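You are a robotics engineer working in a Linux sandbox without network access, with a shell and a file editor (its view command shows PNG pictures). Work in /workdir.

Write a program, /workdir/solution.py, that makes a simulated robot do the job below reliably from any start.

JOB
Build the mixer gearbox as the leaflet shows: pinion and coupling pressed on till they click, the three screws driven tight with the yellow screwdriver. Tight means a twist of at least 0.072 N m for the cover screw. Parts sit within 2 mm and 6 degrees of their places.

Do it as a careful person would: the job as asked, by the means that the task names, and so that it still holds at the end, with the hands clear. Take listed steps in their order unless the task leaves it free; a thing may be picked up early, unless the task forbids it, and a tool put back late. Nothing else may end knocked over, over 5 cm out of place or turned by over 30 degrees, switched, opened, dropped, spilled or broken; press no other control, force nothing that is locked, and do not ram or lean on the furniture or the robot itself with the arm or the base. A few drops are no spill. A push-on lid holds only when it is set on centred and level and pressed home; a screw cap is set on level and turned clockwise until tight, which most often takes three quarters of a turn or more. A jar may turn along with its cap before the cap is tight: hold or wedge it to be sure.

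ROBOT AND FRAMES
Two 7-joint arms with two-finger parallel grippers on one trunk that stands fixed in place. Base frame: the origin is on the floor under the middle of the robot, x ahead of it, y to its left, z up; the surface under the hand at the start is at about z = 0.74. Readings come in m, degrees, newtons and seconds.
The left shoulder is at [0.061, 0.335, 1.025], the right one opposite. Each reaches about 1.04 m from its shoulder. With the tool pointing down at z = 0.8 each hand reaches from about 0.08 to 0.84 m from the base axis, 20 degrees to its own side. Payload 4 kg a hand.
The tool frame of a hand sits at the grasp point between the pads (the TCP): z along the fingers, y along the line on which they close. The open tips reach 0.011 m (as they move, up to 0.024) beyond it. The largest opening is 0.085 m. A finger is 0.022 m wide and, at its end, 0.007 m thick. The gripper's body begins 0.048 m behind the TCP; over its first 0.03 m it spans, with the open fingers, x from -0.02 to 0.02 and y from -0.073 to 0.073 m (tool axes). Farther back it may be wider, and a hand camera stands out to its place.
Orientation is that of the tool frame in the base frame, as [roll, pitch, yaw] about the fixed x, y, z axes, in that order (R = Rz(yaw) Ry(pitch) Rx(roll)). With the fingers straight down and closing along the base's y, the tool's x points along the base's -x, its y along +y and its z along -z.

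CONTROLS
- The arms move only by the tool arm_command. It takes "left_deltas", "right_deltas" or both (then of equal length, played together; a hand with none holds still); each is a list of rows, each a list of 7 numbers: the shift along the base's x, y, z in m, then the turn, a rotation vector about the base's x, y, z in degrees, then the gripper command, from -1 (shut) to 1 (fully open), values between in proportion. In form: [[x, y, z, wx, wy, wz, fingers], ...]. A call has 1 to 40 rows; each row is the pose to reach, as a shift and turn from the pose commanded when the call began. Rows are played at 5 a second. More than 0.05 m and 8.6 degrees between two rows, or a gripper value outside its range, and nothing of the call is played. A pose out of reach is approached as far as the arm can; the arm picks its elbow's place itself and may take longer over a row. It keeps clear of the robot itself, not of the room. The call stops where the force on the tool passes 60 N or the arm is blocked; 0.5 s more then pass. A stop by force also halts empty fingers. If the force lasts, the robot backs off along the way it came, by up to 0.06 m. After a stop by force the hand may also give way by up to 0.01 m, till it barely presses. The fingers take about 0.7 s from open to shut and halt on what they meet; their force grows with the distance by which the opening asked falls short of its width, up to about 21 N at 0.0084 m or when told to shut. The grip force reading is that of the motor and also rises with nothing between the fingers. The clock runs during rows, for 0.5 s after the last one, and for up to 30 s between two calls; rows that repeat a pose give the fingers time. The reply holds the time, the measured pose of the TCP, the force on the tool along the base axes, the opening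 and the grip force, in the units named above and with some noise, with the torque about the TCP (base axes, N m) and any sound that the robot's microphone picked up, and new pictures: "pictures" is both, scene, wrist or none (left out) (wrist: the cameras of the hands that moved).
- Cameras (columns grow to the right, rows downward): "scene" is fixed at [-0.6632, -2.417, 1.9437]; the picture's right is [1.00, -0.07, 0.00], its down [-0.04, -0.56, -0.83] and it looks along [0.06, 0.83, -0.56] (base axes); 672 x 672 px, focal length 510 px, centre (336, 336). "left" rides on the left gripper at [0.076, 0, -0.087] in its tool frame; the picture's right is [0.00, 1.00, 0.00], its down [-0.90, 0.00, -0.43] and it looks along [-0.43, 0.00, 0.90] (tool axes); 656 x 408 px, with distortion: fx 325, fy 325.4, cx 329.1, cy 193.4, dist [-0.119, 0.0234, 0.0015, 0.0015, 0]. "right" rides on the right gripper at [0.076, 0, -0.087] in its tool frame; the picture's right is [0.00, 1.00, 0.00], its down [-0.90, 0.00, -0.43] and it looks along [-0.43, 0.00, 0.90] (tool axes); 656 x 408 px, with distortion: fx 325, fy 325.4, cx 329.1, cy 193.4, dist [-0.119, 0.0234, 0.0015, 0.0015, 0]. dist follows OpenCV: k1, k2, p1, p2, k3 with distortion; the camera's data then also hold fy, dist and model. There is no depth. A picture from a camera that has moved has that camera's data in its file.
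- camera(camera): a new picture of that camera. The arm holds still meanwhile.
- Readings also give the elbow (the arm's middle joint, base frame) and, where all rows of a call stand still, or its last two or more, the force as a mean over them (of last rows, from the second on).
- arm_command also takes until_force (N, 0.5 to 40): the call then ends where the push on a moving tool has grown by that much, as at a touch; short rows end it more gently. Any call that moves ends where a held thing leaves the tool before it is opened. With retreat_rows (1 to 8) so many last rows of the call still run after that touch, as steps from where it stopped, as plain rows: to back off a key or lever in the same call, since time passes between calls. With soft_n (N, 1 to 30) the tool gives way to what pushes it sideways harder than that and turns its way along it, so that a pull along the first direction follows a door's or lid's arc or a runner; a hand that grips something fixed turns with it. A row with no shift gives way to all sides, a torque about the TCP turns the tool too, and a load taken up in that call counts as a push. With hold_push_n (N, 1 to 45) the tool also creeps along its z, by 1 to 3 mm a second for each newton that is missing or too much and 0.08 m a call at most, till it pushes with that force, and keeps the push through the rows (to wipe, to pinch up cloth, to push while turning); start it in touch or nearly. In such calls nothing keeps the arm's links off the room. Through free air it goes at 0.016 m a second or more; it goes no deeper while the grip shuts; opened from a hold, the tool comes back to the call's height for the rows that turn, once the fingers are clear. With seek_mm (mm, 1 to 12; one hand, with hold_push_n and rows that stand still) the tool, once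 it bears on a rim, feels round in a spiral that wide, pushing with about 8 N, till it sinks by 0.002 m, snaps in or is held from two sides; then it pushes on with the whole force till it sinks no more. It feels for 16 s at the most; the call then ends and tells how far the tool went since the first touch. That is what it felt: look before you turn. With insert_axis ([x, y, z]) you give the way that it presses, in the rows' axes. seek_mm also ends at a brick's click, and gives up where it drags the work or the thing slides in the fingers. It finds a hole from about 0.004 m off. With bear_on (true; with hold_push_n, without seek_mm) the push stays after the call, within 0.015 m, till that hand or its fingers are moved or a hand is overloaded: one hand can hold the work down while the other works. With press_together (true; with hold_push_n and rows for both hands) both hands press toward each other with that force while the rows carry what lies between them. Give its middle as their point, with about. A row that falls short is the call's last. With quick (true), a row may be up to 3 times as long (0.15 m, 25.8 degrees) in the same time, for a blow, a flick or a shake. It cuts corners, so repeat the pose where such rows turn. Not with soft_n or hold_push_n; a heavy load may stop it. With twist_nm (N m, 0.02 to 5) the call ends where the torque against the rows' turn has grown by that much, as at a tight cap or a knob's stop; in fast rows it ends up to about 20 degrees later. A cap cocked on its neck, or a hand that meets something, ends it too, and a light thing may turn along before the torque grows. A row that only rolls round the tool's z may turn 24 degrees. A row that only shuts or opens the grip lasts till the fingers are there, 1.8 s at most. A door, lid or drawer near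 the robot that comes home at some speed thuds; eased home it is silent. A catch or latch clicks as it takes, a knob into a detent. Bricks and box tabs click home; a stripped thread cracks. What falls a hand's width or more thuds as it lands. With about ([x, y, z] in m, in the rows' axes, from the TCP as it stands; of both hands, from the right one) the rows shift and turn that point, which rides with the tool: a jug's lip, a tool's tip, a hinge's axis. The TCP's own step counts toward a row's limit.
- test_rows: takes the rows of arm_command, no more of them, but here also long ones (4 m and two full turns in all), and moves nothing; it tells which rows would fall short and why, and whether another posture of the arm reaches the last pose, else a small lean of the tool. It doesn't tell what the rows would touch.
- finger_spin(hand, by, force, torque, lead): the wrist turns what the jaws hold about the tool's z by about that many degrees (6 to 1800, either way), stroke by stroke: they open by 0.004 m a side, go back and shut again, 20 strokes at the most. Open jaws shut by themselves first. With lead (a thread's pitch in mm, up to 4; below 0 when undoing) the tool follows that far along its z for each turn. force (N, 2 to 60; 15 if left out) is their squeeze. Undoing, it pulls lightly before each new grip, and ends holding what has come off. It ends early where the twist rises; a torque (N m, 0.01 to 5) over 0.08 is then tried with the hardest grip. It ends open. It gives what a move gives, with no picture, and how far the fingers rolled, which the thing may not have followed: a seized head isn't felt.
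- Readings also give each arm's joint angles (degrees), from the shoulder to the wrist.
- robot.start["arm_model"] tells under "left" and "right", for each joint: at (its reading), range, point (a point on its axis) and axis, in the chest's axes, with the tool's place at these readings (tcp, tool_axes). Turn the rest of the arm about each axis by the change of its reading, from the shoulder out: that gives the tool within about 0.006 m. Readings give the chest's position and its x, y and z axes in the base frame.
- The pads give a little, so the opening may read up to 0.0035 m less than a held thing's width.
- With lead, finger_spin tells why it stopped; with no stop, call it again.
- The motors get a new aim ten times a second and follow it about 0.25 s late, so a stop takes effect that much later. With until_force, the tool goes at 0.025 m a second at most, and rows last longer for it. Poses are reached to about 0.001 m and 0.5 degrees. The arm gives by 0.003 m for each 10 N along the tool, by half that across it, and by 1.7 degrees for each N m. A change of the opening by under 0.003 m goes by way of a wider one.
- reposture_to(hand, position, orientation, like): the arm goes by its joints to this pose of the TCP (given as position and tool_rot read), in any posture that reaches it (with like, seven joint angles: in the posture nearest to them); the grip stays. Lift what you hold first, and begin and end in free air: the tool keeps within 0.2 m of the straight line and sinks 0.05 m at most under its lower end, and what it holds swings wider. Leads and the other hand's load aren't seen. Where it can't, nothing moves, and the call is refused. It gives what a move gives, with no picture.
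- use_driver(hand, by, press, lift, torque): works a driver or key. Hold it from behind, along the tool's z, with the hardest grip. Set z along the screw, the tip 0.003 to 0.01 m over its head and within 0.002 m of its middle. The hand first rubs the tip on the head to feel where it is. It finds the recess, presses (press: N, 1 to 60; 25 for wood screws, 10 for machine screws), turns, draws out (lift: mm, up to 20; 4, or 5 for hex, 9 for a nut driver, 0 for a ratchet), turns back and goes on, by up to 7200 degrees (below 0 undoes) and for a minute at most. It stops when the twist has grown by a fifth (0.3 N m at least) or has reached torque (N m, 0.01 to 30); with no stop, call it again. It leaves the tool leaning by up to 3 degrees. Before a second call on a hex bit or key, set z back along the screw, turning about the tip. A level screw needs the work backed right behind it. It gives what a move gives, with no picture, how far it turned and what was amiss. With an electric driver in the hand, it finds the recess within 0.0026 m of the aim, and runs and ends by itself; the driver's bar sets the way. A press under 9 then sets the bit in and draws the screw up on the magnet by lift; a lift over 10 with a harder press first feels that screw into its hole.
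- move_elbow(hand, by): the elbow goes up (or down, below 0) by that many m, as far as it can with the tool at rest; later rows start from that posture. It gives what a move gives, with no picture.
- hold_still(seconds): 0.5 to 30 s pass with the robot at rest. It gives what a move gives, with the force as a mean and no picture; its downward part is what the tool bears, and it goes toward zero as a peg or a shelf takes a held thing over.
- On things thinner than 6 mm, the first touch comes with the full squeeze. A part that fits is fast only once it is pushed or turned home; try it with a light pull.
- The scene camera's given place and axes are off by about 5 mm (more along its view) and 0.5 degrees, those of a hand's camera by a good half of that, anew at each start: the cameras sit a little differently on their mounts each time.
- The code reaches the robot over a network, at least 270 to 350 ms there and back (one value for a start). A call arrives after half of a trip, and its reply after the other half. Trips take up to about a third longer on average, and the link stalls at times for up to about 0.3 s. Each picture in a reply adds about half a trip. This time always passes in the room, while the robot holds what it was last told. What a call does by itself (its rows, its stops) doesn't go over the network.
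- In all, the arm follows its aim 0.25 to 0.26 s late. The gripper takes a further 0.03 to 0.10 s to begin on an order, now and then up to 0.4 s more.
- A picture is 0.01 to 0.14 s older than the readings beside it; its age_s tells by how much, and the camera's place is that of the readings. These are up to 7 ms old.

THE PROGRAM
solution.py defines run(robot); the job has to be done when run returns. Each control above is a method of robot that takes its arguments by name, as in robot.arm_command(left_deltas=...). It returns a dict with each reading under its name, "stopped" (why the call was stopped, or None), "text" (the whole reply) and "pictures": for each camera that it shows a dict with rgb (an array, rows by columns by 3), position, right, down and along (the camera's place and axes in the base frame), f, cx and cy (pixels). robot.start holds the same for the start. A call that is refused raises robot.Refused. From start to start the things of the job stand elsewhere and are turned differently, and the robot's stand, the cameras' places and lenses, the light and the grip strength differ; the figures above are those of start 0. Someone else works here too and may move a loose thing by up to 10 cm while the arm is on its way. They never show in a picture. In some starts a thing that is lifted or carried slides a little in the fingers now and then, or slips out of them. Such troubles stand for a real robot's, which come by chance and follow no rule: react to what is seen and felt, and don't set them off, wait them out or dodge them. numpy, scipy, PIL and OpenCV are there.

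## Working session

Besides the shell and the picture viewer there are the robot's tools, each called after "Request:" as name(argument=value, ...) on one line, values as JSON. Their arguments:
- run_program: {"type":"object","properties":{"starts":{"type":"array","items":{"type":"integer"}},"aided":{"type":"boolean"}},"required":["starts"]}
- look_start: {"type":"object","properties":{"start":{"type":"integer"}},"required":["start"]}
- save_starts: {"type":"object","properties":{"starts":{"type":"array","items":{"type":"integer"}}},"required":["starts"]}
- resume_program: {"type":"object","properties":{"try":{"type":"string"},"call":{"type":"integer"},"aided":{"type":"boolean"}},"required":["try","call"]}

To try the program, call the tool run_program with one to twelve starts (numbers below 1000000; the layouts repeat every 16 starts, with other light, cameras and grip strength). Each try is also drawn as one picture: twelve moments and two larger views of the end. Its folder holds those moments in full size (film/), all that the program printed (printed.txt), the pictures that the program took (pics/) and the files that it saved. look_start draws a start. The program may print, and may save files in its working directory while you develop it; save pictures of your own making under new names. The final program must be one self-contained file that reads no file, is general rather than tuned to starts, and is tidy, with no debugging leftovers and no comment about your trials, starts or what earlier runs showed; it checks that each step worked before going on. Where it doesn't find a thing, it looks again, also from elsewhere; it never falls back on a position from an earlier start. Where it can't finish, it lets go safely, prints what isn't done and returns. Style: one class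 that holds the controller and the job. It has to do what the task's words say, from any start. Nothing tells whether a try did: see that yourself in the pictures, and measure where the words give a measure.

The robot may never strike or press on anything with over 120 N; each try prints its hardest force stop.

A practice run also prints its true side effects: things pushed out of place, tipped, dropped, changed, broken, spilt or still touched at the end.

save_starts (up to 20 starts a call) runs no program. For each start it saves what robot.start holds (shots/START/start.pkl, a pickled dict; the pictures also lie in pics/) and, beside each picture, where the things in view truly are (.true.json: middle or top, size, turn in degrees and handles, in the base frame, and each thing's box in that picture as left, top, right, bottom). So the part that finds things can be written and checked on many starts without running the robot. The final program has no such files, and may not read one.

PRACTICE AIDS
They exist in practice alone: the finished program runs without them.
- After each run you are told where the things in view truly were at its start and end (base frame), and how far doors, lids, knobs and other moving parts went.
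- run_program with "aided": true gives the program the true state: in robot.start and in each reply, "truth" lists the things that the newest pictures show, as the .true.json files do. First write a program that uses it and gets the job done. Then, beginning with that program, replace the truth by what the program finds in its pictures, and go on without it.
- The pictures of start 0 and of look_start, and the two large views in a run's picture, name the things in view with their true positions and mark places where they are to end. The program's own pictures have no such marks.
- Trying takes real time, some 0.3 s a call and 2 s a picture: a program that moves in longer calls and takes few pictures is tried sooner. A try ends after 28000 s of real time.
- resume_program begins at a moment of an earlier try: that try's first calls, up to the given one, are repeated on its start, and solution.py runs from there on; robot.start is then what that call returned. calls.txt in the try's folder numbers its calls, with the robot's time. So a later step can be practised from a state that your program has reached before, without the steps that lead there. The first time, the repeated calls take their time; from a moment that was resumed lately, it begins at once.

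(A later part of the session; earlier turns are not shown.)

Request:
run_program(starts=[32,33,34,35,36,37,38,39,40,44,45,47], aided=true)

```text
start 32: the program ran to its end; ended at 688 s after 203 calls; force stops 0; side effects: none; picture: runs/026_start32/film.png
truly, at the start (base frame, m): white gear middle [0.492, 0.011, 0.763], turned 68.0 degrees; blue gear middle [0.468, 0.285, 0.767], turned 115.0 degrees; black gear middle [0.583, 0.326, 0.78], turned -118.0 degrees; long bush middle [0.734, -0.055, 0.763], turned -89.0 degrees; ball bearing middle [0.43, 0.074, 0.745], turned -72.0 degrees; gearbox cover middle [0.641, -0.235, 0.772], turned 13.0 degrees; brass pinion middle [0.568, -0.083, 0.763], turned -55.0 degrees; cover screw middle [0.765, -0.139, 0.763], turned 7.0 degrees; cover screw middle [0.515, 0.065, 0.763], turned 179.0 degrees; cover screw middle [0.76, -0.204, 0.763], turned 28.0 degrees; drive coupling middle [0.462, 0.153, 0.764], turned 168.0 degrees; cross screwdriver middle [0.51, -0.265, 0.769], turned -90.0 degrees; gear case middle [0.64, 0.0, 0.802], turned -90.0 degrees; green work board middle [0.615, 0.0, 0.752], turned -90.0 degrees
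truly, at the end (base frame, m): black gear middle [0.64, -0.046, 0.836], turned 135.0 degrees; gearbox cover middle [0.641, -0.235, 0.772], turned 13.0 degrees; cross screwdriver middle [0.51, -0.265, 0.769], turned -90.0 degrees
Trouble: dropped on purpose.
Trouble: dropped on purpose.
Trouble: the short bush was not found.
Not done: mounting the short bush, mounting the bearing, mounting the cover, mounting the screw, mounting the screw, mounting the screw, driving the screws tight, mounting the coupling, laying the screwdriver back.

start 33: the program ran to its end; ended at 964 s after 363 calls; force stops 0; side effects: none; picture: runs/026_start33/film.png
truly, at the start (base frame, m): white gear middle [0.676, 0.207, 0.763], turned -105.0 degrees; blue gear middle [0.401, 0.262, 0.767], turned -85.0 degrees; black gear middle [0.651, 0.306, 0.78], turned -29.0 degrees; long bush middle [0.589, 0.399, 0.763], turned -45.0 degrees; short bush middle [0.394, -0.112, 0.746], turned -90.0 degrees; ball bearing middle [0.5, 0.251, 0.759], turned 25.0 degrees; gearbox cover middle [0.653, -0.185, 0.772], turned 12.0 degrees; brass pinion middle [0.547, 0.387, 0.763], turned 38.0 degrees; cover screw middle [0.541, 0.171, 0.763], turned 23.0 degrees; cover screw middle [0.696, -0.033, 0.763], turned -176.0 degrees; cover screw middle [0.469, -0.091, 0.763], turned -51.0 degrees; drive coupling middle [0.505, 0.126, 0.764], turned 53.0 degrees; cross screwdriver middle [0.46, -0.215, 0.769], turned -90.0 degrees; gear case middle [0.59, 0.05, 0.802], turned -90.0 degrees; green work board middle [0.565, 0.05, 0.752], turned -90.0 degrees
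truly, at the end (base frame, m): black gear middle [0.59, 0.004, 0.836], turned -88.0 degrees; gearbox cover middle [0.589, 0.051, 0.855], turned -90.0 degrees; cover screw middle [0.59, 0.126, 0.851], turned 24.0 degrees; cover screw middle [0.696, -0.033, 0.763], turned -176.0 degrees; cover screw middle [0.609, -0.028, 0.854], turned -53.0 degrees; cross screwdriver middle [0.46, -0.215, 0.769], turned -90.0 degrees
Trouble: dropped on purpose.
Trouble: dropped on purpose.
Trouble: there is no way to grip the screw.
Trouble: there is no way to grip the screw.
Trouble: there is no way to grip the screw.
Trouble: there is no way to grip the screw.
Trouble: there is no way to grip the screw.
Trouble: there is no way to grip the screw.
Not done: mounting the screw, mounting the screw, driving the screws tight, mounting the coupling, laying the screwdriver back.

start 34: the program ran to its end; ended at 714 s after 201 calls; force stops 0; side effects: none; picture: runs/026_start34/film.png
truly, at the start (base frame, m): white gear middle [0.485, -0.02, 0.757], turned -83.0 degrees; blue gear middle [0.534, 0.143, 0.767], turned 10.0 degrees; black gear middle [0.764, 0.241, 0.78], turned 99.0 degrees; long bush middle [0.773, 0.187, 0.763], turned 152.0 degrees; short bush middle [0.619, -0.16, 0.759], turned 176.0 degrees; ball bearing middle [0.646, -0.409, 0.759], turned 47.0 degrees; gearbox cover middle [0.75, -0.277, 0.772], turned -64.0 degrees; brass pinion middle [0.701, 0.299, 0.763], turned 36.0 degrees; cover screw middle [0.53, -0.058, 0.763], turned -170.0 degrees; cover screw middle [0.537, -0.166, 0.763], turned 124.0 degrees; drive coupling middle [0.508, -0.241, 0.764], turned -41.0 degrees; cross screwdriver middle [0.56, -0.315, 0.769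], turned -90.0 degrees; gear case middle [0.69, -0.05, 0.802], turned -90.0 degrees; green work board middle [0.665, -0.05, 0.752], turned -90.0 degrees
truly, at the end (base frame, m): black gear middle [0.69, -0.097, 0.836], turned 51.0 degrees; long bush middle [0.713, 0.041, 0.763], turned 151.0 degrees; gearbox cover middle [0.75, -0.277, 0.772], turned -64.0 degrees; drive coupling middle [0.508, -0.241, 0.764], turned -41.0 degrees; cross screwdriver middle [0.56, -0.315, 0.769], turned -90.0 degrees
Trouble: the move was stopped: stopped in row 10 (left hand): the held thing left the tool; the commanded pose is now the measured one.
Trouble: the long bush was not found.
Not done: mounting the long bush, mounting the short bush, mounting the bearing, mounting the cover, mounting the screw, mounting the screw, mounting the screw, driving the screws tight, mounting the coupling, laying the screwdriver back.

start 35: the program ran to its end; ended at 1679 s after 650 calls; force stops 0; side effects: none; picture: runs/026_start35/film.png
truly, at the start (base frame, m): white gear middle [0.504, 0.177, 0.763], turned 28.0 degrees; blue gear middle [0.673, 0.049, 0.767], turned -100.0 degrees; black gear middle [0.712, 0.135, 0.78], turned 146.0 degrees; long bush middle [0.571, 0.011, 0.763], turned -99.0 degrees; short bush middle [0.533, 0.226, 0.759], turned -168.0 degrees; ball bearing middle [0.504, 0.008, 0.759], turned -103.0 degrees; gearbox cover middle [0.702, -0.343, 0.772], turned -117.0 degrees; brass pinion middle [0.582, 0.06, 0.763], turned 18.0 degrees; cover screw middle [0.747, -0.081, 0.763], turned 31.0 degrees; cover screw middle [0.46, -0.063, 0.763], turned -30.0 degrees; cover screw middle [0.459, -0.092, 0.763], turned -96.0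 degrees; drive coupling middle [0.743, -0.124, 0.764], turned -164.0 degrees; cross screwdriver middle [0.51, -0.365, 0.769], turned -90.0 degrees; gear case middle [0.64, -0.1, 0.802], turned -90.0 degrees; green work board middle [0.615, -0.1, 0.752], turned -90.0 degrees
truly, at the end (base frame, m): gearbox cover middle [0.641, -0.1, 0.855], turned -90.0 degrees; brass pinion middle [0.64, -0.048, 0.819], turned 20.0 degrees; cover screw middle [0.64, -0.025, 0.851], turned -29.0 degrees; drive coupling middle [0.639, -0.145, 0.863], turned 131.0 degrees; cross screwdriver middle [0.521, -0.367, 0.764], turned -80.0 degrees
Trouble: the pinion is not where it was seen.
Trouble: dropped on purpose.
Trouble: dropped on purpose.
Trouble: the screwdriver is not in the fingers as it should be.
Trouble: the move was stopped: stopped in row 1 (right hand): the held thing left the tool; the commanded pose is now the measured one.
Trouble: the move was stopped: stopped in row 7 (right hand): the held thing left the tool; the commanded pose is now the measured one.
Trouble: dropped on purpose.
The gearbox is built.

start 36: the program ran to its end; ended at 1360 s after 482 calls; force stops 0; side effects: none; picture: runs/026_start36/film.png
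truly, at the start (base frame, m): white gear middle [0.713, 0.274, 0.763], turned -152.0 degrees; blue gear middle [0.431, 0.102, 0.767], turned -127.0 degrees; black gear middle [0.522, 0.316, 0.78], turned 36.0 degrees; long bush middle [0.598, -0.113, 0.763], turned 37.0 degrees; short bush middle [0.405, -0.194, 0.759], turned 102.0 degrees; ball bearing middle [0.725, -0.026, 0.759], turned -150.0 degrees; gearbox cover middle [0.625, -0.23, 0.772], turned -90.0 degrees; brass pinion middle [0.605, 0.319, 0.763], turned 179.0 degrees; cover screw middle [0.504, -0.146, 0.763], turned 178.0 degrees; cover screw middle [0.39, -0.082, 0.743], turned -84.0 degrees; cover screw middle [0.714, -0.152, 0.763], turned 91.0 degrees; drive coupling middle [0.365, 0.048, 0.75], turned -104.0 degrees; gear case middle [0.59, 0.0, 0.802], turned -90.0 degrees; cross screwdriver middle [0.46, -0.265, 0.769], turned -90.0 degrees; green work board middle [0.565, 0.0, 0.752], turned -90.0 degrees
truly, at the end (base frame, m): gearbox cover middle [0.59, 0.0, 0.855], turned -90.0 degrees; cross screwdriver middle [0.46, -0.265, 0.769], turned -90.0 degrees
Trouble: dropped on purpose.
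Trouble: dropped on purpose.
Trouble: the screw was not found.
Not done: mounting the screw, driving the screws tight, mounting the coupling, laying the screwdriver back.

start 37: the program ran to its end; ended at 1044 s after 346 calls; force stops 0; side effects: none; picture: runs/026_start37/film.png
truly, at the start (base frame, m): white gear middle [0.394, 0.08, 0.76], turned 159.0 degrees; blue gear middle [0.71, 0.13, 0.767], turned 62.0 degrees; black gear middle [0.418, 0.275, 0.78], turned -145.0 degrees; long bush middle [0.419, -0.225, 0.763], turned -41.0 degrees; short bush middle [0.688, 0.03, 0.759], turned -77.0 degrees; ball bearing middle [0.701, -0.133, 0.759], turned 149.0 degrees; gearbox cover middle [0.619, -0.275, 0.772], turned -86.0 degrees; brass pinion middle [0.639, 0.356, 0.763], turned 47.0 degrees; cover screw middle [0.581, -0.113, 0.763], turned -138.0 degrees; cover screw middle [0.471, -0.075, 0.763], turned -6.0 degrees; cover screw middle [0.425, -0.178, 0.763], turned 116.0 degrees; drive coupling middle [0.376, -0.144, 0.75], turned 86.0 degrees; gear case middle [0.59, 0.0, 0.802], turned -90.0 degrees; cross screwdriver middle [0.46, -0.265, 0.769], turned -90.0 degrees; green work board middle [0.565, 0.0, 0.752], turned -90.0 degrees
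truly, at the end (base frame, m): white gear middle [0.59, 0.021, 0.819], turned 26.0 degrees; blue gear middle [0.59, -0.01, 0.823], turned 77.0 degrees; black gear middle [0.589, -0.046, 0.836], turned -56.0 degrees; ball bearing middle [0.701, -0.133, 0.759], turned 149.0 degrees; gearbox cover middle [0.619, -0.275, 0.772], turned -86.0 degrees; cover screw middle [0.425, -0.178, 0.763], turned 116.0 degrees; drive coupling middle [0.376, -0.144, 0.75], turned 86.0 degrees; cross screwdriver middle [0.46, -0.265, 0.769], turned -90.0 degrees
truly, parts that move: mailer front wall turns from 90 (shut) to 0 (open) degrees: 0 at the start, 0 to 0 on the way, 0 at the end
Trouble: dropped on purpose.
Trouble: dropped on purpose.
Trouble: the long bush was not found.
Not done: mounting the long bush, mounting the short bush, mounting the bearing, mounting the cover, mounting the screw, mounting the screw, mounting the screw, driving the screws tight, mounting the coupling, laying the screwdriver back.

start 38: the program ran to its end; ended at 359 s after 71 calls; force stops 0; side effects: none; picture: runs/026_start38/film.png
truly, at the start (base frame, m): white gear middle [0.561, 0.143, 0.763], turned -111.0 degrees; blue gear middle [0.736, 0.042, 0.767], turned 178.0 degrees; black gear middle [0.79, -0.119, 0.78], turned -168.0 degrees; long bush middle [0.489, 0.094, 0.746], turned 90.0 degrees; short bush middle [0.815, 0.023, 0.759], turned 70.0 degrees; ball bearing middle [0.519, 0.002, 0.759], turned 5.0 degrees; gearbox cover middle [0.753, -0.379, 0.771], turned 13.0 degrees; brass pinion middle [0.586, -0.053, 0.763], turned 71.0 degrees; cover screw middle [0.496, -0.145, 0.749], turned 26.0 degrees; cover screw middle [0.539, -0.102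, 0.763], turned 33.0 degrees; cover screw middle [0.701, -0.216, 0.763], turned -162.0 degrees; drive coupling middle [0.504, -0.304, 0.764], turned 158.0 degrees; cross screwdriver middle [0.56, -0.365, 0.769], turned -90.0 degrees; gear case middle [0.69, -0.1, 0.802], turned -90.0 degrees
truly, at the end (base frame, m): white gear middle [0.561, 0.143, 0.763], turned -111.0 degrees; blue gear middle [0.736, 0.042, 0.767], turned 178.0 degrees; black gear middle [0.79, -0.119, 0.78], turned -168.0 degrees; long bush middle [0.489, 0.094, 0.746], turned 90.0 degrees; short bush middle [0.815, 0.023, 0.759], turned 70.0 degrees; gearbox cover middle [0.753, -0.379, 0.771], turned 13.0 degrees; drive coupling middle [0.504, -0.304, 0.764], turned 158.0 degrees; cross screwdriver middle [0.56, -0.365, 0.769], turned -90.0 degrees
Trouble: dropped on purpose.
Trouble: the pinion was not found.
Not done: mounting the pinion, mounting the white gear, mounting the blue gear, mounting the black gear, mounting the long bush, mounting the short bush, mounting the bearing, mounting the cover, mounting the screw, mounting the screw, mounting the screw, driving the screws tight, mounting the coupling, laying the screwdriver back.

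start 39: the program ran to its end; ended at 321 s after 61 calls; force stops 0; side effects: none; picture: runs/026_start39/film.png
truly, at the start (base frame, m): white gear middle [0.463, 0.122, 0.763], turned -162.0 degrees; blue gear middle [0.383, 0.261, 0.754], turned 110.0 degrees; black gear middle [0.703, 0.271, 0.78], turned 65.0 degrees; long bush middle [0.691, -0.077, 0.763], turned 162.0 degrees; short bush middle [0.575, 0.299, 0.759], turned 154.0 degrees; ball bearing middle [0.408, -0.004, 0.759], turned -112.0 degrees; gearbox cover middle [0.625, -0.13, 0.772], turned -90.0 degrees; brass pinion middle [0.506, 0.213, 0.763], turned 38.0 degrees; cover screw middle [0.54, -0.013, 0.763], turned -168.0 degrees; cover screw middle [0.376, 0.034, 0.749], turned 110.0 degrees; cover screw middle [0.498, -0.16, 0.763], turned -105.0 degrees; drive coupling middle [0.7, -0.028, 0.764], turned 0.0 degrees; cross screwdriver middle [0.46, -0.165, 0.769], turned -90.0 degrees; gear case middle [0.59, 0.1, 0.802], turned -90.0 degrees; green work board middle [0.565, 0.1, 0.752], turned -90.0 degrees
truly, at the end (base frame, m): white gear middle [0.463, 0.122, 0.763], turned -162.0 degrees; blue gear middle [0.383, 0.261, 0.754], turned 110.0 degrees; black gear middle [0.703, 0.271, 0.78], turned 65.0 degrees; short bush middle [0.575, 0.299, 0.759], turned 154.0 degrees; gearbox cover middle [0.625, -0.13, 0.772], turned -90.0 degrees
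Trouble: the fingers did not close on the pinion.
Trouble: the pinion was not found.
Not done: mounting the pinion, mounting the white gear, mounting the blue gear, mounting the black gear, mounting the long bush, mounting the short bush, mounting the bearing, mounting the cover, mounting the screw, mounting the screw, mounting the screw, driving the screws tight, mounting the coupling, laying the screwdriver back.

start 40: the program ran to its end; ended at 1410 s after 485 calls; force stops 0; side effects: none; picture: runs/026_start40/film.png
truly, at the start (base frame, m): white gear middle [0.282, 0.004, 0.756], turned -164.0 degrees; blue gear middle [0.59, 0.177, 0.767], turned -63.0 degrees; black gear middle [0.275, 0.14, 0.765], turned 19.0 degrees; long bush middle [0.618, -0.084, 0.763], turned -145.0 degrees; short bush middle [0.399, -0.047, 0.759], turned -179.0 degrees; ball bearing middle [0.45, -0.21, 0.759], turned 92.0 degrees; gearbox cover middle [0.512, -0.238, 0.772], turned 32.0 degrees; brass pinion middle [0.552, 0.114, 0.763], turned 70.0 degrees; cover screw middle [0.32, -0.137, 0.763], turned -167.0 degrees; cover screw middle [0.584, -0.12, 0.763], turned -169.0 degrees; cover screw middle [0.302, -0.061, 0.763], turned -112.0 degrees; drive coupling middle [0.454, 0.068, 0.764], turned -79.0 degrees; gear case middle [0.49, -0.05, 0.802], turned -90.0 degrees; cross screwdriver middle [0.36, -0.315, 0.769], turned -90.0 degrees; green work board middle [0.465, -0.05, 0.752], turned -90.0 degrees
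truly, at the end (base frame, m): white gear middle [0.489, -0.028, 0.819], turned -93.0 degrees; blue gear middle [0.489, -0.06, 0.823], turned -154.0 degrees; black gear middle [0.489, -0.096, 0.836], turned -125.0 degrees; ball bearing middle [0.45, -0.21, 0.759], turned 92.0 degrees; gearbox cover middle [0.512, -0.238, 0.772], turned 32.0 degrees; cover screw middle [0.32, -0.137, 0.763], turned -167.0 degrees; drive coupling middle [0.454, 0.068, 0.764], turned -79.0 degrees; cross screwdriver middle [0.36, -0.315, 0.769], turned -90.0 degrees
Trouble: dropped on purpose.
Trouble: dropped on purpose.
Trouble: the short bush was not found.
Not done: mounting the short bush, mounting the bearing, mounting the cover, mounting the screw, mounting the screw, mounting the screw, driving the screws tight, mounting the coupling, laying the screwdriver back.

start 44: the program ran to its end; ended at 926 s after 304 calls; force stops 0; side effects: none; picture: runs/026_start44/film.png
truly, at the start (base frame, m): white gear middle [0.665, 0.289, 0.763], turned 54.0 degrees; blue gear middle [0.537, 0.273, 0.767], turned -59.0 degrees; black gear middle [0.656, 0.097, 0.78], turned 146.0 degrees; long bush middle [0.567, 0.193, 0.763], turned -39.0 degrees; short bush middle [0.623, -0.196, 0.759], turned -26.0 degrees; ball bearing middle [0.552, 0.149, 0.759], turned 35.0 degrees; gearbox cover middle [0.709, -0.351, 0.77], turned -102.0 degrees; brass pinion middle [0.438, 0.024, 0.747], turned -95.0 degrees; cover screw middle [0.754, -0.004, 0.763], turned 123.0 degrees; cover screw middle [0.436, -0.056, 0.749], turned -57.0 degrees; drive coupling middle [0.479, -0.039, 0.764], turned -110.0 degrees; cross screwdriver middle [0.51, -0.315, 0.769],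 turned -90.0 degrees; gear case middle [0.64, -0.05, 0.802], turned -90.0 degrees; green work board middle [0.615, -0.05, 0.752], turned -90.0 degrees
truly, at the end (base frame, m): white gear middle [0.639, -0.028, 0.819], turned -5.0 degrees; blue gear middle [0.64, -0.06, 0.823], turned -40.0 degrees; black gear middle [0.639, -0.097, 0.836], turned -8.0 degrees; long bush middle [0.616, 0.043, 0.763], turned -65.0 degrees; ball bearing middle [0.552, 0.149, 0.759], turned 35.0 degrees; gearbox cover middle [0.709, -0.351, 0.77], turned -102.0 degrees; cover screw middle [0.754, -0.004, 0.763], turned 123.0 degrees; drive coupling middle [0.479, -0.039, 0.764], turned -110.0 degrees; cross screwdriver middle [0.51, -0.315, 0.769], turned -90.0 degrees
Trouble: dropped on purpose.
Trouble: there is no way to grip the long bush.
Trouble: the long bush was not found.
Not done: mounting the long bush, mounting the short bush, mounting the bearing, mounting the cover, mounting the screw, mounting the screw, mounting the screw, driving the screws tight, mounting the coupling, laying the screwdriver back.

start 45: the program ran to its end; ended at 346 s after 71 calls; force stops 0; side effects: none; picture: runs/026_start45/film.png
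truly, at the start (base frame, m): white gear middle [0.41, 0.094, 0.763], turned 37.0 degrees; blue gear middle [0.555, 0.097, 0.767], turned -95.0 degrees; black gear middle [0.49, 0.235, 0.78], turned 20.0 degrees; long bush middle [0.554, 0.226, 0.763], turned -113.0 degrees; short bush middle [0.643, 0.226, 0.759], turned 170.0 degrees; ball bearing middle [0.405, -0.08, 0.759], turned 117.0 degrees; gearbox cover middle [0.619, -0.345, 0.772], turned -84.0 degrees; brass pinion middle [0.716, -0.01, 0.763], turned -41.0 degrees; cover screw middle [0.696, -0.178, 0.763], turned -41.0 degrees; cover screw middle [0.686, -0.035, 0.763], turned 57.0 degrees; cover screw middle [0.502, -0.393, 0.763], turned 146.0 degrees; drive coupling middle [0.409, -0.203, 0.764], turned 40.0 degrees; gear case middle [0.59, -0.1, 0.802], turned -90.0 degrees; cross screwdriver middle [0.46, -0.365, 0.769], turned -90.0 degrees; green work board middle [0.565, -0.1, 0.752], turned -90.0 degrees; leaflet middle [0.858, -0.157, 0.873], turned -87.0 degrees
truly, at the end (base frame, m): white gear middle [0.41, 0.094, 0.763], turned 37.0 degrees; blue gear middle [0.555, 0.097, 0.767], turned -95.0 degrees; black gear middle [0.49, 0.235, 0.78], turned 20.0 degrees; long bush middle [0.554, 0.226, 0.763], turned -113.0 degrees; short bush middle [0.643, 0.226, 0.759], turned 170.0 degrees; gearbox cover middle [0.619, -0.345, 0.772], turned -84.0 degrees; cover screw middle [0.502, -0.393, 0.763], turned 146.0 degrees; drive coupling middle [0.409, -0.203, 0.764], turned 40.0 degrees; cross screwdriver middle [0.46, -0.365, 0.769], turned -90.0 degrees
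Trouble: dropped on purpose.
Trouble: the pinion was not found.
Not done: mounting the pinion, mounting the white gear, mounting the blue gear, mounting the black gear, mounting the long bush, mounting the short bush, mounting the bearing, mounting the cover, mounting the screw, mounting the screw, mounting the screw, driving the screws tight, mounting the coupling, laying the screwdriver back.

start 47: the program ran to its end; ended at 2222 s after 822 calls; force stops 0; side effects: none; picture: runs/026_start47/film.png
truly, at the start (base frame, m): white gear middle [0.65, 0.109, 0.763], turned -109.0 degrees; blue gear middle [0.515, 0.088, 0.767], turned -155.0 degrees; black gear middle [0.521, -0.003, 0.78], turned 124.0 degrees; long bush middle [0.718, 0.219, 0.763], turned 140.0 degrees; short bush middle [0.6, 0.092, 0.759], turned -137.0 degrees; ball bearing middle [0.603, 0.006, 0.759], turned 37.0 degrees; gearbox cover middle [0.725, -0.33, 0.772], turned -90.0 degrees; brass pinion middle [0.593, -0.218, 0.763], turned -131.0 degrees; cover screw middle [0.675, 0.016, 0.763], turned 133.0 degrees; cover screw middle [0.749, -0.213, 0.763], turned 143.0 degrees; cover screw middle [0.811, -0.367, 0.763], turned -14.0 degrees; drive coupling middle [0.793, -0.03, 0.764], turned 42.0 degrees; cross screwdriver middle [0.56, -0.365, 0.769], turned -90.0 degrees; gear case middle [0.69, -0.1, 0.802], turned -90.0 degrees
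truly, at the end (base frame, m): white gear middle [0.69, -0.079, 0.819], turned -150.0 degrees; blue gear middle [0.69, -0.111, 0.823], turned -96.0 degrees; black gear middle [0.69, -0.146, 0.836], turned 114.0 degrees; gearbox cover middle [0.689, -0.1, 0.855], turned -90.0 degrees; drive coupling middle [0.793, -0.03, 0.764], turned 42.0 degrees; cross screwdriver middle [0.56, -0.365, 0.769], turned -90.0 degrees
Trouble: dropped on purpose.
Trouble: the blue gear is not where it was seen.
Trouble: dropped on purpose.
Trouble: dropped on purpose.
Trouble: the fingers did not close on the screw.
Trouble: the screw was not found.
Not done: mounting the screw, driving the screws tight, mounting the coupling, laying the screwdriver back.
```

```bash
cd /workdir; for s in 32 33 34 35 36 37 38 39 40 44 45 47; do echo "=== $s"; W=200 /tmp/L 026 $s | grep -E "DROP|!!|near case|REJ|afresh|END" | uniq | head -24; done
```

```text
=== 32
 near case: long bush [ 94. -55.5 8.6] tilt 0
 near case: short bush [69. 27.5 4.6] tilt 0
 near case: brass pinion [-72. -83.5 8.6] tilt 0
DROP black gear f0.45 [-32.5 156.7 155.7]
 !! mount #95 v23: dropped on purpose
 near case: long bush [ 94. -55.5 8.6] tilt 0
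 near case: short bush [69. 27.5 4.6] tilt 0
DROP short bush f0.80 [ 14.9 -2.3 135.2]
 !! mount #167 v40: dropped on purpose
 near case: short bush [18. -1.5 77.6] tilt 0
 !! mount #199 v83: the short bush was not found
END t687 rt1431
=== 33
 near case: cover screw [-48.8 121.6 9.4] tilt 0
 near case: drive coupling [-84.8 76.6 10.4] tilt 0
 near case: cover screw [-48.8 121.6 9.4] tilt 0
 near case: drive coupling [-84.8 76.6 10.4] tilt 0
DROP short bush f0.80 [-27.3 15.9 133.7]
 !! mount #167 v39: dropped on purpose
 near case: short bush [-70.8 14.6 5.4] tilt 0
 near case: cover screw [-48.8 121.6 9.4] tilt 0
 near case: drive coupling [-84.8 76.6 10.4] tilt 0
DROP screw f0.95 [ 27.1 -72.2 138.7]
 !! mount #293 v60: dropped on purpose
 !! fetch #305 v63: there is no way to grip the screw
 !! fetch #316 v66: there is no way to grip the screw
 !! fetch #327 v69: there is no way to grip the screw
 !! fetch #338 v72: there is no way to grip the screw
 !! fetch #349 v75: there is no way to grip the screw
 !! fetch #360 v78: there is no way to grip the screw
END t964 rt1525
=== 34
 near case: short bush [ -70.6 -109.4 6. ] tilt 0
 pressed afresh
 near case: short bush [ -70.6 -109.4 6. ] tilt 0
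 !! insert #165 v46: the move was stopped: row10 the held thing left the tool; the commanded pose is now the measured one
 near case: long bush [23.4 91.6 10. ] tilt 0
 near case: short bush [ -70.6 -109.4 6. ] tilt 0
 near case: long bush [23.4 91.6 10. ] tilt 0
 near case: short bush [ -70.6 -109.4 6. ] tilt 0
 near case: long bush [23.4 91.6 10. ] tilt 0
 near case: short bush [ -70.6 -109.4 6. ] tilt 0
 near case: long bush [23.4 91.6 10. ] tilt 0
 near case: short bush [ -70.6 -109.4 6. ] tilt 0
 near case: long bush [23.4 91.6 10. ] tilt 0
 near case: short bush [ -70.6 -109.4 6. ] tilt 0
 !! mount #197 v89: the long bush was not found
END t714 rt1516
=== 35
 near case: long bush [-69.4 110.6 8.6] tilt 0
 studied v23 pinion at [-58.1 159.6] was e10.2 t0: m0.01 e-2.0 err [-24.7 -98.7 -0.7] tilt 94/0 REJECTED
 !! relocate #46 v23: the pinion is not where it was seen
 near case: long bush [-69.4 110.6 8.6] tilt 0
DROP pinion f0.56 [-18.6 141.9 139.1]
 !! mount #65 v33: dropped on purpose
 near case: long bush [-69.4 110.6 8.6] tilt 0
DROP cover f0.49 [ 31.4 -123.9 138. ]
 !! mount #351 v101: dropped on purpose
 !! grasp #534 v142: the screwdriver is not in the fingers as it should be
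 !! recover #535 v142: the move was stopped: row1 the held thing left the tool; the commanded pose is now the measured one
 !! grasp #554 v151: the move was stopped: row7 the held thing left the tool; the commanded pose is now the measured one
DROP driver f0.55 [-53.1 -48.8 229.8]
 !! tighten #578 v161: dropped on purpose
END t1678 rt2277
=== 36
 near case: long bush [ 7.7 -112.7 8.6] tilt 0
DROP short bush f0.47 [ -98.9 -107.6 135.4]
 !! mount #158 v27: dropped on purpose
 near case: short bush [ -99.3 -107.7 4.6] tilt 0
DROP screw f0.95 [ -3.1 63.4 136.7]
 !! mount #258 v46: dropped on purpose
 near case: cover screw [ -3.3 62.3 105.6] tilt 0
 pressed afresh
 near case: cover screw [ -4.3 63.3 105.6] tilt 0
 studied v77 screw at [ 4.8 -186.1] was e4.1 t87: m0.29 e4.0 err [ 12.1 -249.3 -102. ] tilt 82/0 REJECTED
 studied v80 screw at [ 66.4 -186.2] was e2.7 t83: m0.31 e4.5 err [ 65.9 -255.2 -101.6] tilt 90/0 REJECTED
 near case: cover screw [ -4.3 62.3 105.6] tilt 0
 studied v91 screw at [ 8.3 -268.3] was e2.8 t88: m0.29 e3.8 err [ 8.7 -334.8 -101.9] tilt 85/0 REJECTED
 studied v94 screw at [ 66. -186.4] was e2.8 t85: m0.25 e3.1 err [ 71.3 -252.1 -102. ] tilt 84/0 REJECTED
 near case: cover screw [ -4.3 62.3 105.6] tilt 0
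 studied v105 screw at [ 8.6 -187.4] was e3.3 t85: m0.29 e3.9 err [ 8.7 -255.1 -102.2] tilt 83/0 REJECTED
 studied v108 screw at [ 5.2 -267.9] was e2.9 t86: m0.29 e3.9 err [ 12.8 -335. -101.8] tilt 87/0 REJECTED
 studied v119 screw at [ 8.4 -193.5] was e3.8 t83: m0.28 e3.6 ? REJECTED
 studied v122 screw at [ 6.2 -275.8] was e2.9 t97: m0.31 e4.4 ? REJECTED
 near case: cover screw [ -4.3 62.3 105.6] tilt 0
 studied v133 screw at [ 52.2 -282.9] was e3.2 t83: m0.27 e3.4 ? REJECTED
 studied v144 screw at [ 8.3 -187.1] was e3.4 t82: m0.21 e2.2 ? REJECTED
 studied v147 screw at [ 61.7 -257.2] was e2.4 t94: m0.35 e5.0 ? REJECTED
 !! mount #479 v147: the screw was not found
=== 37
 near case: short bush [98.2 29.3 5.1] tilt 0
 near case: cover screw [ -8.8 -113.7 9.1] tilt 0
 near case: short bush [98.2 29.3 5.1] tilt 0
 near case: cover screw [ -8.8 -113.7 9.1] tilt 0
DROP blue gear f0.42 [ 69.3 71. 145.7]
 !! mount #161 v48: dropped on purpose
 near case: blue gear [58.2 56.3 15.1] tilt 28
 near case: short bush [98.2 29.3 5.1] tilt 0
 near case: cover screw [ -8.8 -113.7 9.1] tilt 0
 near case: short bush [98.2 29.3 5.1] tilt 0
 near case: cover screw [ -8.8 -113.7 9.1] tilt 0
DROP long bush f0.78 [-36.3 -34. 138.5]
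 !! mount #311 v92: dropped on purpose
 near case: long bush [-35.8 -33.7 63.1] tilt 0
 near case: short bush [98.2 29.3 5.1] tilt 0
 near case: cover screw [ -8.8 -113.7 9.1] tilt 0
 near case: long bush [-35.8 -33.7 63.1] tilt 0
 near case: short bush [98.2 29.3 5.1] tilt 0
 near case: cover screw [ -8.8 -113.7 9.1] tilt 0
 near case: long bush [-35.8 -33.7 63.1] tilt 0
 near case: short bush [98.2 29.3 5.1] tilt 0
 near case: cover screw [ -8.8 -113.7 9.1] tilt 0
 near case: long bush [-35.8 -33.7 63.1] tilt 0
 near case: short bush [98.2 29.3 5.1] tilt 0
=== 38
 near case: cover screw [ 11.7 -116.6 8.6] tilt 0
DROP pinion f0.63 [-39.6 52.2 139.2]
 !! mount #36 v18: dropped on purpose
 near case: brass pinion [-39.3 51.4 62.6] tilt 0
 near case: cover screw [ 11.7 -116.6 8.6] tilt 0
 near case: brass pinion [-39.3 51.4 62.6] tilt 0
 near case: cover screw [ 11.7 -116.6 8.6] tilt 0
 near case: brass pinion [-39.3 51.4 62.6] tilt 0
 near case: cover screw [ 11.7 -116.6 8.6] tilt 0
 near case: brass pinion [-39.3 51.4 62.6] tilt 0
 near case: cover screw [ 11.7 -116.6 8.6] tilt 0
 near case: brass pinion [-39.3 51.4 62.6] tilt 0
 near case: cover screw [ 11.7 -116.6 8.6] tilt 0
 !! mount #67 v61: the pinion was not found
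END t359 rt1244
=== 39
 near case: brass pinion [-83.8 113.1 9. ] tilt 0
 near case: cover screw [ -49.8 -112.9 9. ] tilt 0
 !! grasp #35 v17: the fingers did not close on the pinion
 near case: cover screw [ -49.8 -112.9 9. ] tilt 0
 !! mount #57 v57: the pinion was not found
END t321 rt1181
=== 40
 near case: short bush [-90.1 2.6 5.3] tilt 0
 near case: cover screw [ 94.9 -70.4 9.3] tilt 0
 near case: drive coupling [-35.1 117.6 10.3] tilt 0
 near case: short bush [-90.1 2.6 5.3] tilt 0
 near case: cover screw [ 94.9 -70.4 9.3] tilt 0
 near case: drive coupling [-35.1 117.6 10.3] tilt 0
 near case: short bush [-90.1 2.6 5.3] tilt 0
 near case: cover screw [ 94.9 -70.4 9.3] tilt 0
 near case: drive coupling [-35.1 117.6 10.3] tilt 0
DROP long bush f0.68 [ 39.9 2.3 137.8]
 !! mount #298 v76: dropped on purpose
 near case: short bush [-90.1 2.6 5.3] tilt 0
 near case: cover screw [ 94.9 -70.4 9.3] tilt 0
 near case: drive coupling [-35.1 117.6 10.3] tilt 0
 near case: long bush [ 40.9 134.6 6.3] tilt 90
 near case: short bush [-90.1 2.6 5.3] tilt 0
 near case: cover screw [ 94.9 -70.4 9.3] tilt 0
 near case: drive coupling [-35.1 117.6 10.3] tilt 0
 near case: long bush [91.9 50.6 9.3] tilt 0
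 near case: short bush [-90.1 2.6 5.3] tilt 0
 near case: cover screw [ 94.9 -70.4 9.3] tilt 0
 near case: drive coupling [-35.1 117.6 10.3] tilt 0
DROP short bush f0.62 [-35.1 -2.7 132.4]
 !! mount #450 v127: dropped on purpose
=== 44
 near case: cover screw [ 79. -46.8 9.1] tilt 0
 near case: brass pinion [ -83. -114.8 9.1] tilt 0
 near case: cover screw [ 79. -46.8 9.1] tilt 0
DROP long bush f0.67 [-24.2 93.5 137.2]
 !! mount #242 v64: dropped on purpose
 near case: long bush [-24. 93.2 9.1] tilt 0
 near case: cover screw [ 79. -46.8 9.1] tilt 0
 !! fetch #268 v78: there is no way to grip the long bush
 near case: long bush [-24. 93.2 9.1] tilt 0
 near case: cover screw [ 79. -46.8 9.1] tilt 0
 near case: long bush [-24. 93.2 9.1] tilt 0
 near case: cover screw [ 79. -46.8 9.1] tilt 0
 near case: long bush [-24. 93.2 9.1] tilt 0
 near case: cover screw [ 79. -46.8 9.1] tilt 0
 near case: long bush [-24. 93.2 9.1] tilt 0
 near case: cover screw [ 79. -46.8 9.1] tilt 0
 !! mount #300 v121: the long bush was not found
END t926 rt1586
=== 45
 near case: cover screw [95.8 64.1 8.5] tilt 0
DROP pinion f0.81 [ 24.1 57.9 137.8]
 !! mount #36 v18: dropped on purpose
 near case: brass pinion [22.8 58.1 62.5] tilt 0
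 near case: cover screw [95.8 64.1 8.5] tilt 0
 near case: brass pinion [22.8 58.1 62.5] tilt 0
 near case: cover screw [95.8 64.1 8.5] tilt 0
 near case: brass pinion [22.8 58.1 62.5] tilt 0
 near case: cover screw [95.8 64.1 8.5] tilt 0
 near case: brass pinion [22.8 58.1 62.5] tilt 0
 near case: cover screw [95.8 64.1 8.5] tilt 0
 near case: brass pinion [22.8 58.1 62.5] tilt 0
 !! mount #67 v61: the pinion was not found
END t346 rt1086
=== 47
 near case: ball bearing [-87.1 106.5 5.4] tilt 0
 near case: brass pinion [ -97.1 -117.5 9.4] tilt 0
 near case: cover screw [-15.1 116.5 9.4] tilt 0
DROP white gear f0.44 [-23.2 125.6 138.7]
 !! mount #80 v28: dropped on purpose
 near case: white gear [-14.1 124.5 13.4] tilt 13
 near case: ball bearing [-87.1 106.5 5.4] tilt 0
 near case: cover screw [ 58.9 -112.5 9.4] tilt 0
 near case: ball bearing [-87.1 106.5 5.4] tilt 0
 near case: cover screw [ -5.1 109.5 3.4] tilt 80
 near case: cover screw [ 58.9 -112.5 9.4] tilt 0
 studied v66 blue gear at [-175.1 188.1] was e15.5 t0: m0.03 e-3.0 err [-31. -64.2 -0.2] tilt 0/0 REJECTED
 !! relocate #190 v66: the blue gear is not where it was seen
 near case: ball bearing [-87.1 106.5 5.4] tilt 0
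 near case: cover screw [ -5.1 109.5 3.4] tilt 80
 near case: cover screw [ 58.9 -112.5 9.4] tilt 0
DROP long bush f0.79 [ 6.1 84. 138.7]
 !! mount #297 v93: dropped on purpose
 near case: ball bearing [-87.1 106.5 5.4] tilt 0
 near case: cover screw [ -5.1 109.5 3.4] tilt 80
 near case: cover screw [ 58.9 -112.5 9.4] tilt 0
DROP screw f0.87 [ 6.3 51.9 138.3]
 !! mount #496 v138: dropped on purpose
 near case: cover screw [ -5.1 109.5 3.4] tilt 80
```

```bash
cd /workdir; cat runs/026_start*/log.txt | grep -A1 "^PROBE" | grep -v "^--" | paste - - | grep examine | sed -E 's/ +/ /g; s/v[0-9]+ //' | awk '{print}' | sort -k4,5 -k2,2 | cut -c1-130 | sed 's/PROBE //; s/examine //; s/goal-truth.*//' 
```

```text
empty	 bearing m0.13 e1.4 False fit-goal [-0.3 -0.5 11.8] 
empty	 bearing m0.14 e1.8 False fit-goal [-0.3 -0.9 12.3] 
full	 bearing m0.85 e26.4 True fit-goal [ 0.3 -0.2 -0.8] 
full	 bearing m0.85 e28.2 True fit-goal [-0.2 -0.6 0.1] 
empty	 black gear m0.07 e-1.1 False fit-goal [ 2.4 -1.1 18. ] 
empty	 black gear m0.07 e-1.2 False fit-goal [ 2.9 -0.9 21.1] 
empty	 black gear m0.08 e-0.8 False fit-goal [ 1.6 -0.5 24.7] 
empty	 black gear m0.09 e-0.5 False fit-goal [ 1.8 -2.5 24.2] 
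empty	 black gear m0.11 e0.4 False fit-goal [ 2.1 -2.1 25.6] 
full	 black gear m0.47 e14.5 True fit-goal [-0.2 -0.4 -0.1] 
full	 black gear m0.47 e14.6 True fit-goal [-0.8 -0.1 -0.4] 
full	 black gear m0.48 e14.8 True fit-goal [-0.9 -0.4 -0.1] 
full	 black gear m0.48 e15.0 True fit-goal [-0.2 -0.8 0.2] 
full	 black gear m0.49 e15.0 True fit-goal [-0.6 -1. -0.1] 
empty	 blue gear m0.08 e-0.6 False fit-goal [ 1.6 2.3 29.8] 
empty	 blue gear m0.08 e-0.8 False fit-goal [-1.6 -0.8 36. ] 
empty	 blue gear m0.09 e-0.5 False fit-goal [ 1.7 0.6 36.6] 
empty	 blue gear m0.10 e0.1 False fit-goal [ 1.9 0.2 36.6] 
empty	 blue gear m0.11 e0.4 False fit-goal [ 1.9 -0.1 37. ] 
full	 blue gear m0.44 e12.4 True fit-goal [-0.4 -0.3 -0.2] 
full	 blue gear m0.44 e12.6 True fit-goal [ 0.1 -0.7 0.1] 
full	 blue gear m0.46 e13.7 True fit-goal [ 0.3 -0.3 -0.1] 
full	 blue gear m0.47 e13.6 True fit-goal [-0. -0. 0.4] 
full	 blue gear m0.47 e13.9 True fit-goal [ 0.4 -0.2 1.1] 
full	 coupling m0.66 e17.5 True fit-goal [ 0.6 -0.4 -0.7] 
empty	 cover m0.16 e3.9 False fit-goal [-1.1 2.1 5.1] 
empty	 cover m0.21 e6.7 False fit-goal [ 1.6 3. -3.8] 
full	 cover m0.65 e32.8 True fit-goal [ 0.4 -1.7 0.8] 
full	 cover m0.68 e35.1 True fit-goal [-0.4 -1.1 0.6] 
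empty	 long bush m0.22 e2.7 False fit-goal [0.3 0.3 9.7] 
empty	 long bush m0.23 e2.6 False fit-goal [2.7 0.4 2.3] 
empty	 long bush m0.26 e2.7 False fit-goal [-1.5 1.9 -8. ] 
empty	 long bush m0.26 e3.5 False fit-goal [ 0.7 -0.1 15.1] 
empty	 long bush m0.28 e3.0 False fit-goal [-0.1 -1. -8. ] 
full	 long bush m0.62 e10.5 True fit-goal [-0.8 -0.8 -0. ] 
full	 long bush m0.62 e9.3 True fit-goal [ 0.1 -0.7 -0.2] 
full	 long bush m0.66 e11.4 True fit-goal [ 0.2 -0.4 0.4] 
empty	 pinion m0.20 e2.6 False fit-goal [-0.3 -0.2 -0.5] 
empty	 pinion m0.21 e3.0 False fit-goal [ 0.4 0.3 -0.2] 
empty	 pinion m0.21 e3.1 False fit-goal [ 0.1 -0.1 0.3] 
empty	 pinion m0.22 e3.2 False fit-goal [-0.4 0.2 0.5] 
empty	 pinion m0.24 e3.7 False fit-goal [-0.1 -0.6 0.7] 
full	 pinion m0.45 e9.4 True fit-goal [ 0.5 -0.3 -0.6] 
full	 pinion m0.46 e9.7 True fit-goal [ 0.5 -0.3 0. ] 
full	 pinion m0.46 e9.7 True fit-goal [-0.1 -0.1 -1.3] 
full	 pinion m0.47 e9.9 True fit-goal [ 0. -0.1 0.2] 
full	 pinion m0.48 e10.4 True fit-goal [ 0. 0.1 -0.2] 
empty	 screw m0.17 e1.4 False fit-goal [ 0.7 1.6 -0.8] 
empty	 screw m0.19 e1.8 False fit-goal [-1. -1. -1.6] 
empty	 screw m0.21 e2.1 False fit-goal [-0.3 0.1 -3.4] 
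empty	 screw m0.31 e3.5 True fit-goal [-0.4 -0. -7. ] 
empty	 screw m0.39 e4.7 True fit-goal [ 0.1 -0.3 -8.5] 
empty	 screw m0.39 e4.7 True fit-goal [-0.9 -1.1 -8.4] 
full	 screw m0.58 e9.2 True fit-goal [-0.1 -0.4 1. ] 
full	 screw m0.59 e9.2 True fit-goal [ 0.4 -0.1 -1. ] 
full	 screw m0.60 e9.4 True fit-goal [ 0.2 -0.1 0.3] 
full	 screw m0.60 e9.4 True fit-goal [-0.3 0.2 -1.2] 
full	 screw m0.60 e9.5 True fit-goal [-0.1 0.3 -1.7] 
empty	 short bush m0.20 e2.3 False fit-goal [-2.2 0.4 15.3] 
empty	 short bush m0.21 e2.4 False fit-goal [ 2.3 -0.2 2.4] 
empty	 short bush m0.21 e2.5 False fit-goal [-1.8 -1.2 3.9] 
full	 short bush m0.58 e8.3 True fit-goal [-0.1 -0.8 -0.4] 
full	 short bush m0.62 e10.3 True fit-goal [-0.3 -0.9 0.2] 
empty	 white gear m0.08 e-0.5 False fit-goal [-0.3 0.5 -5.8] 
empty	 white gear m0.09 e-0.3 False fit-goal [-1.4 -0.9 41. ] 
empty	 white gear m0.10 e-0.0 False fit-goal [ 0.2 -0.2 -6.8] 
empty	 white gear m0.10 e-0.1 False fit-goal [ 0.3 -0. -8.3] 
empty	 white gear m0.11 e0.4 False fit-goal [ 0.2 -0.1 -6.6] 
full	 white gear m0.38 e9.7 True fit-goal [-0.9 -0.7 -0.4] 
full	 white gear m0.39 e10.1 True fit-goal [-0.6 -1.1 -0.9] 
full	 white gear m0.39 e10.1 True fit-goal [-1.1 -0.9 -0.7] 
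full	 white gear m0.39 e9.9 True fit-goal [-1. -0.1 -0.5] 
full	 white gear m0.43 e11.2 True fit-goal [-1.1 0.1 -0.3] 
```

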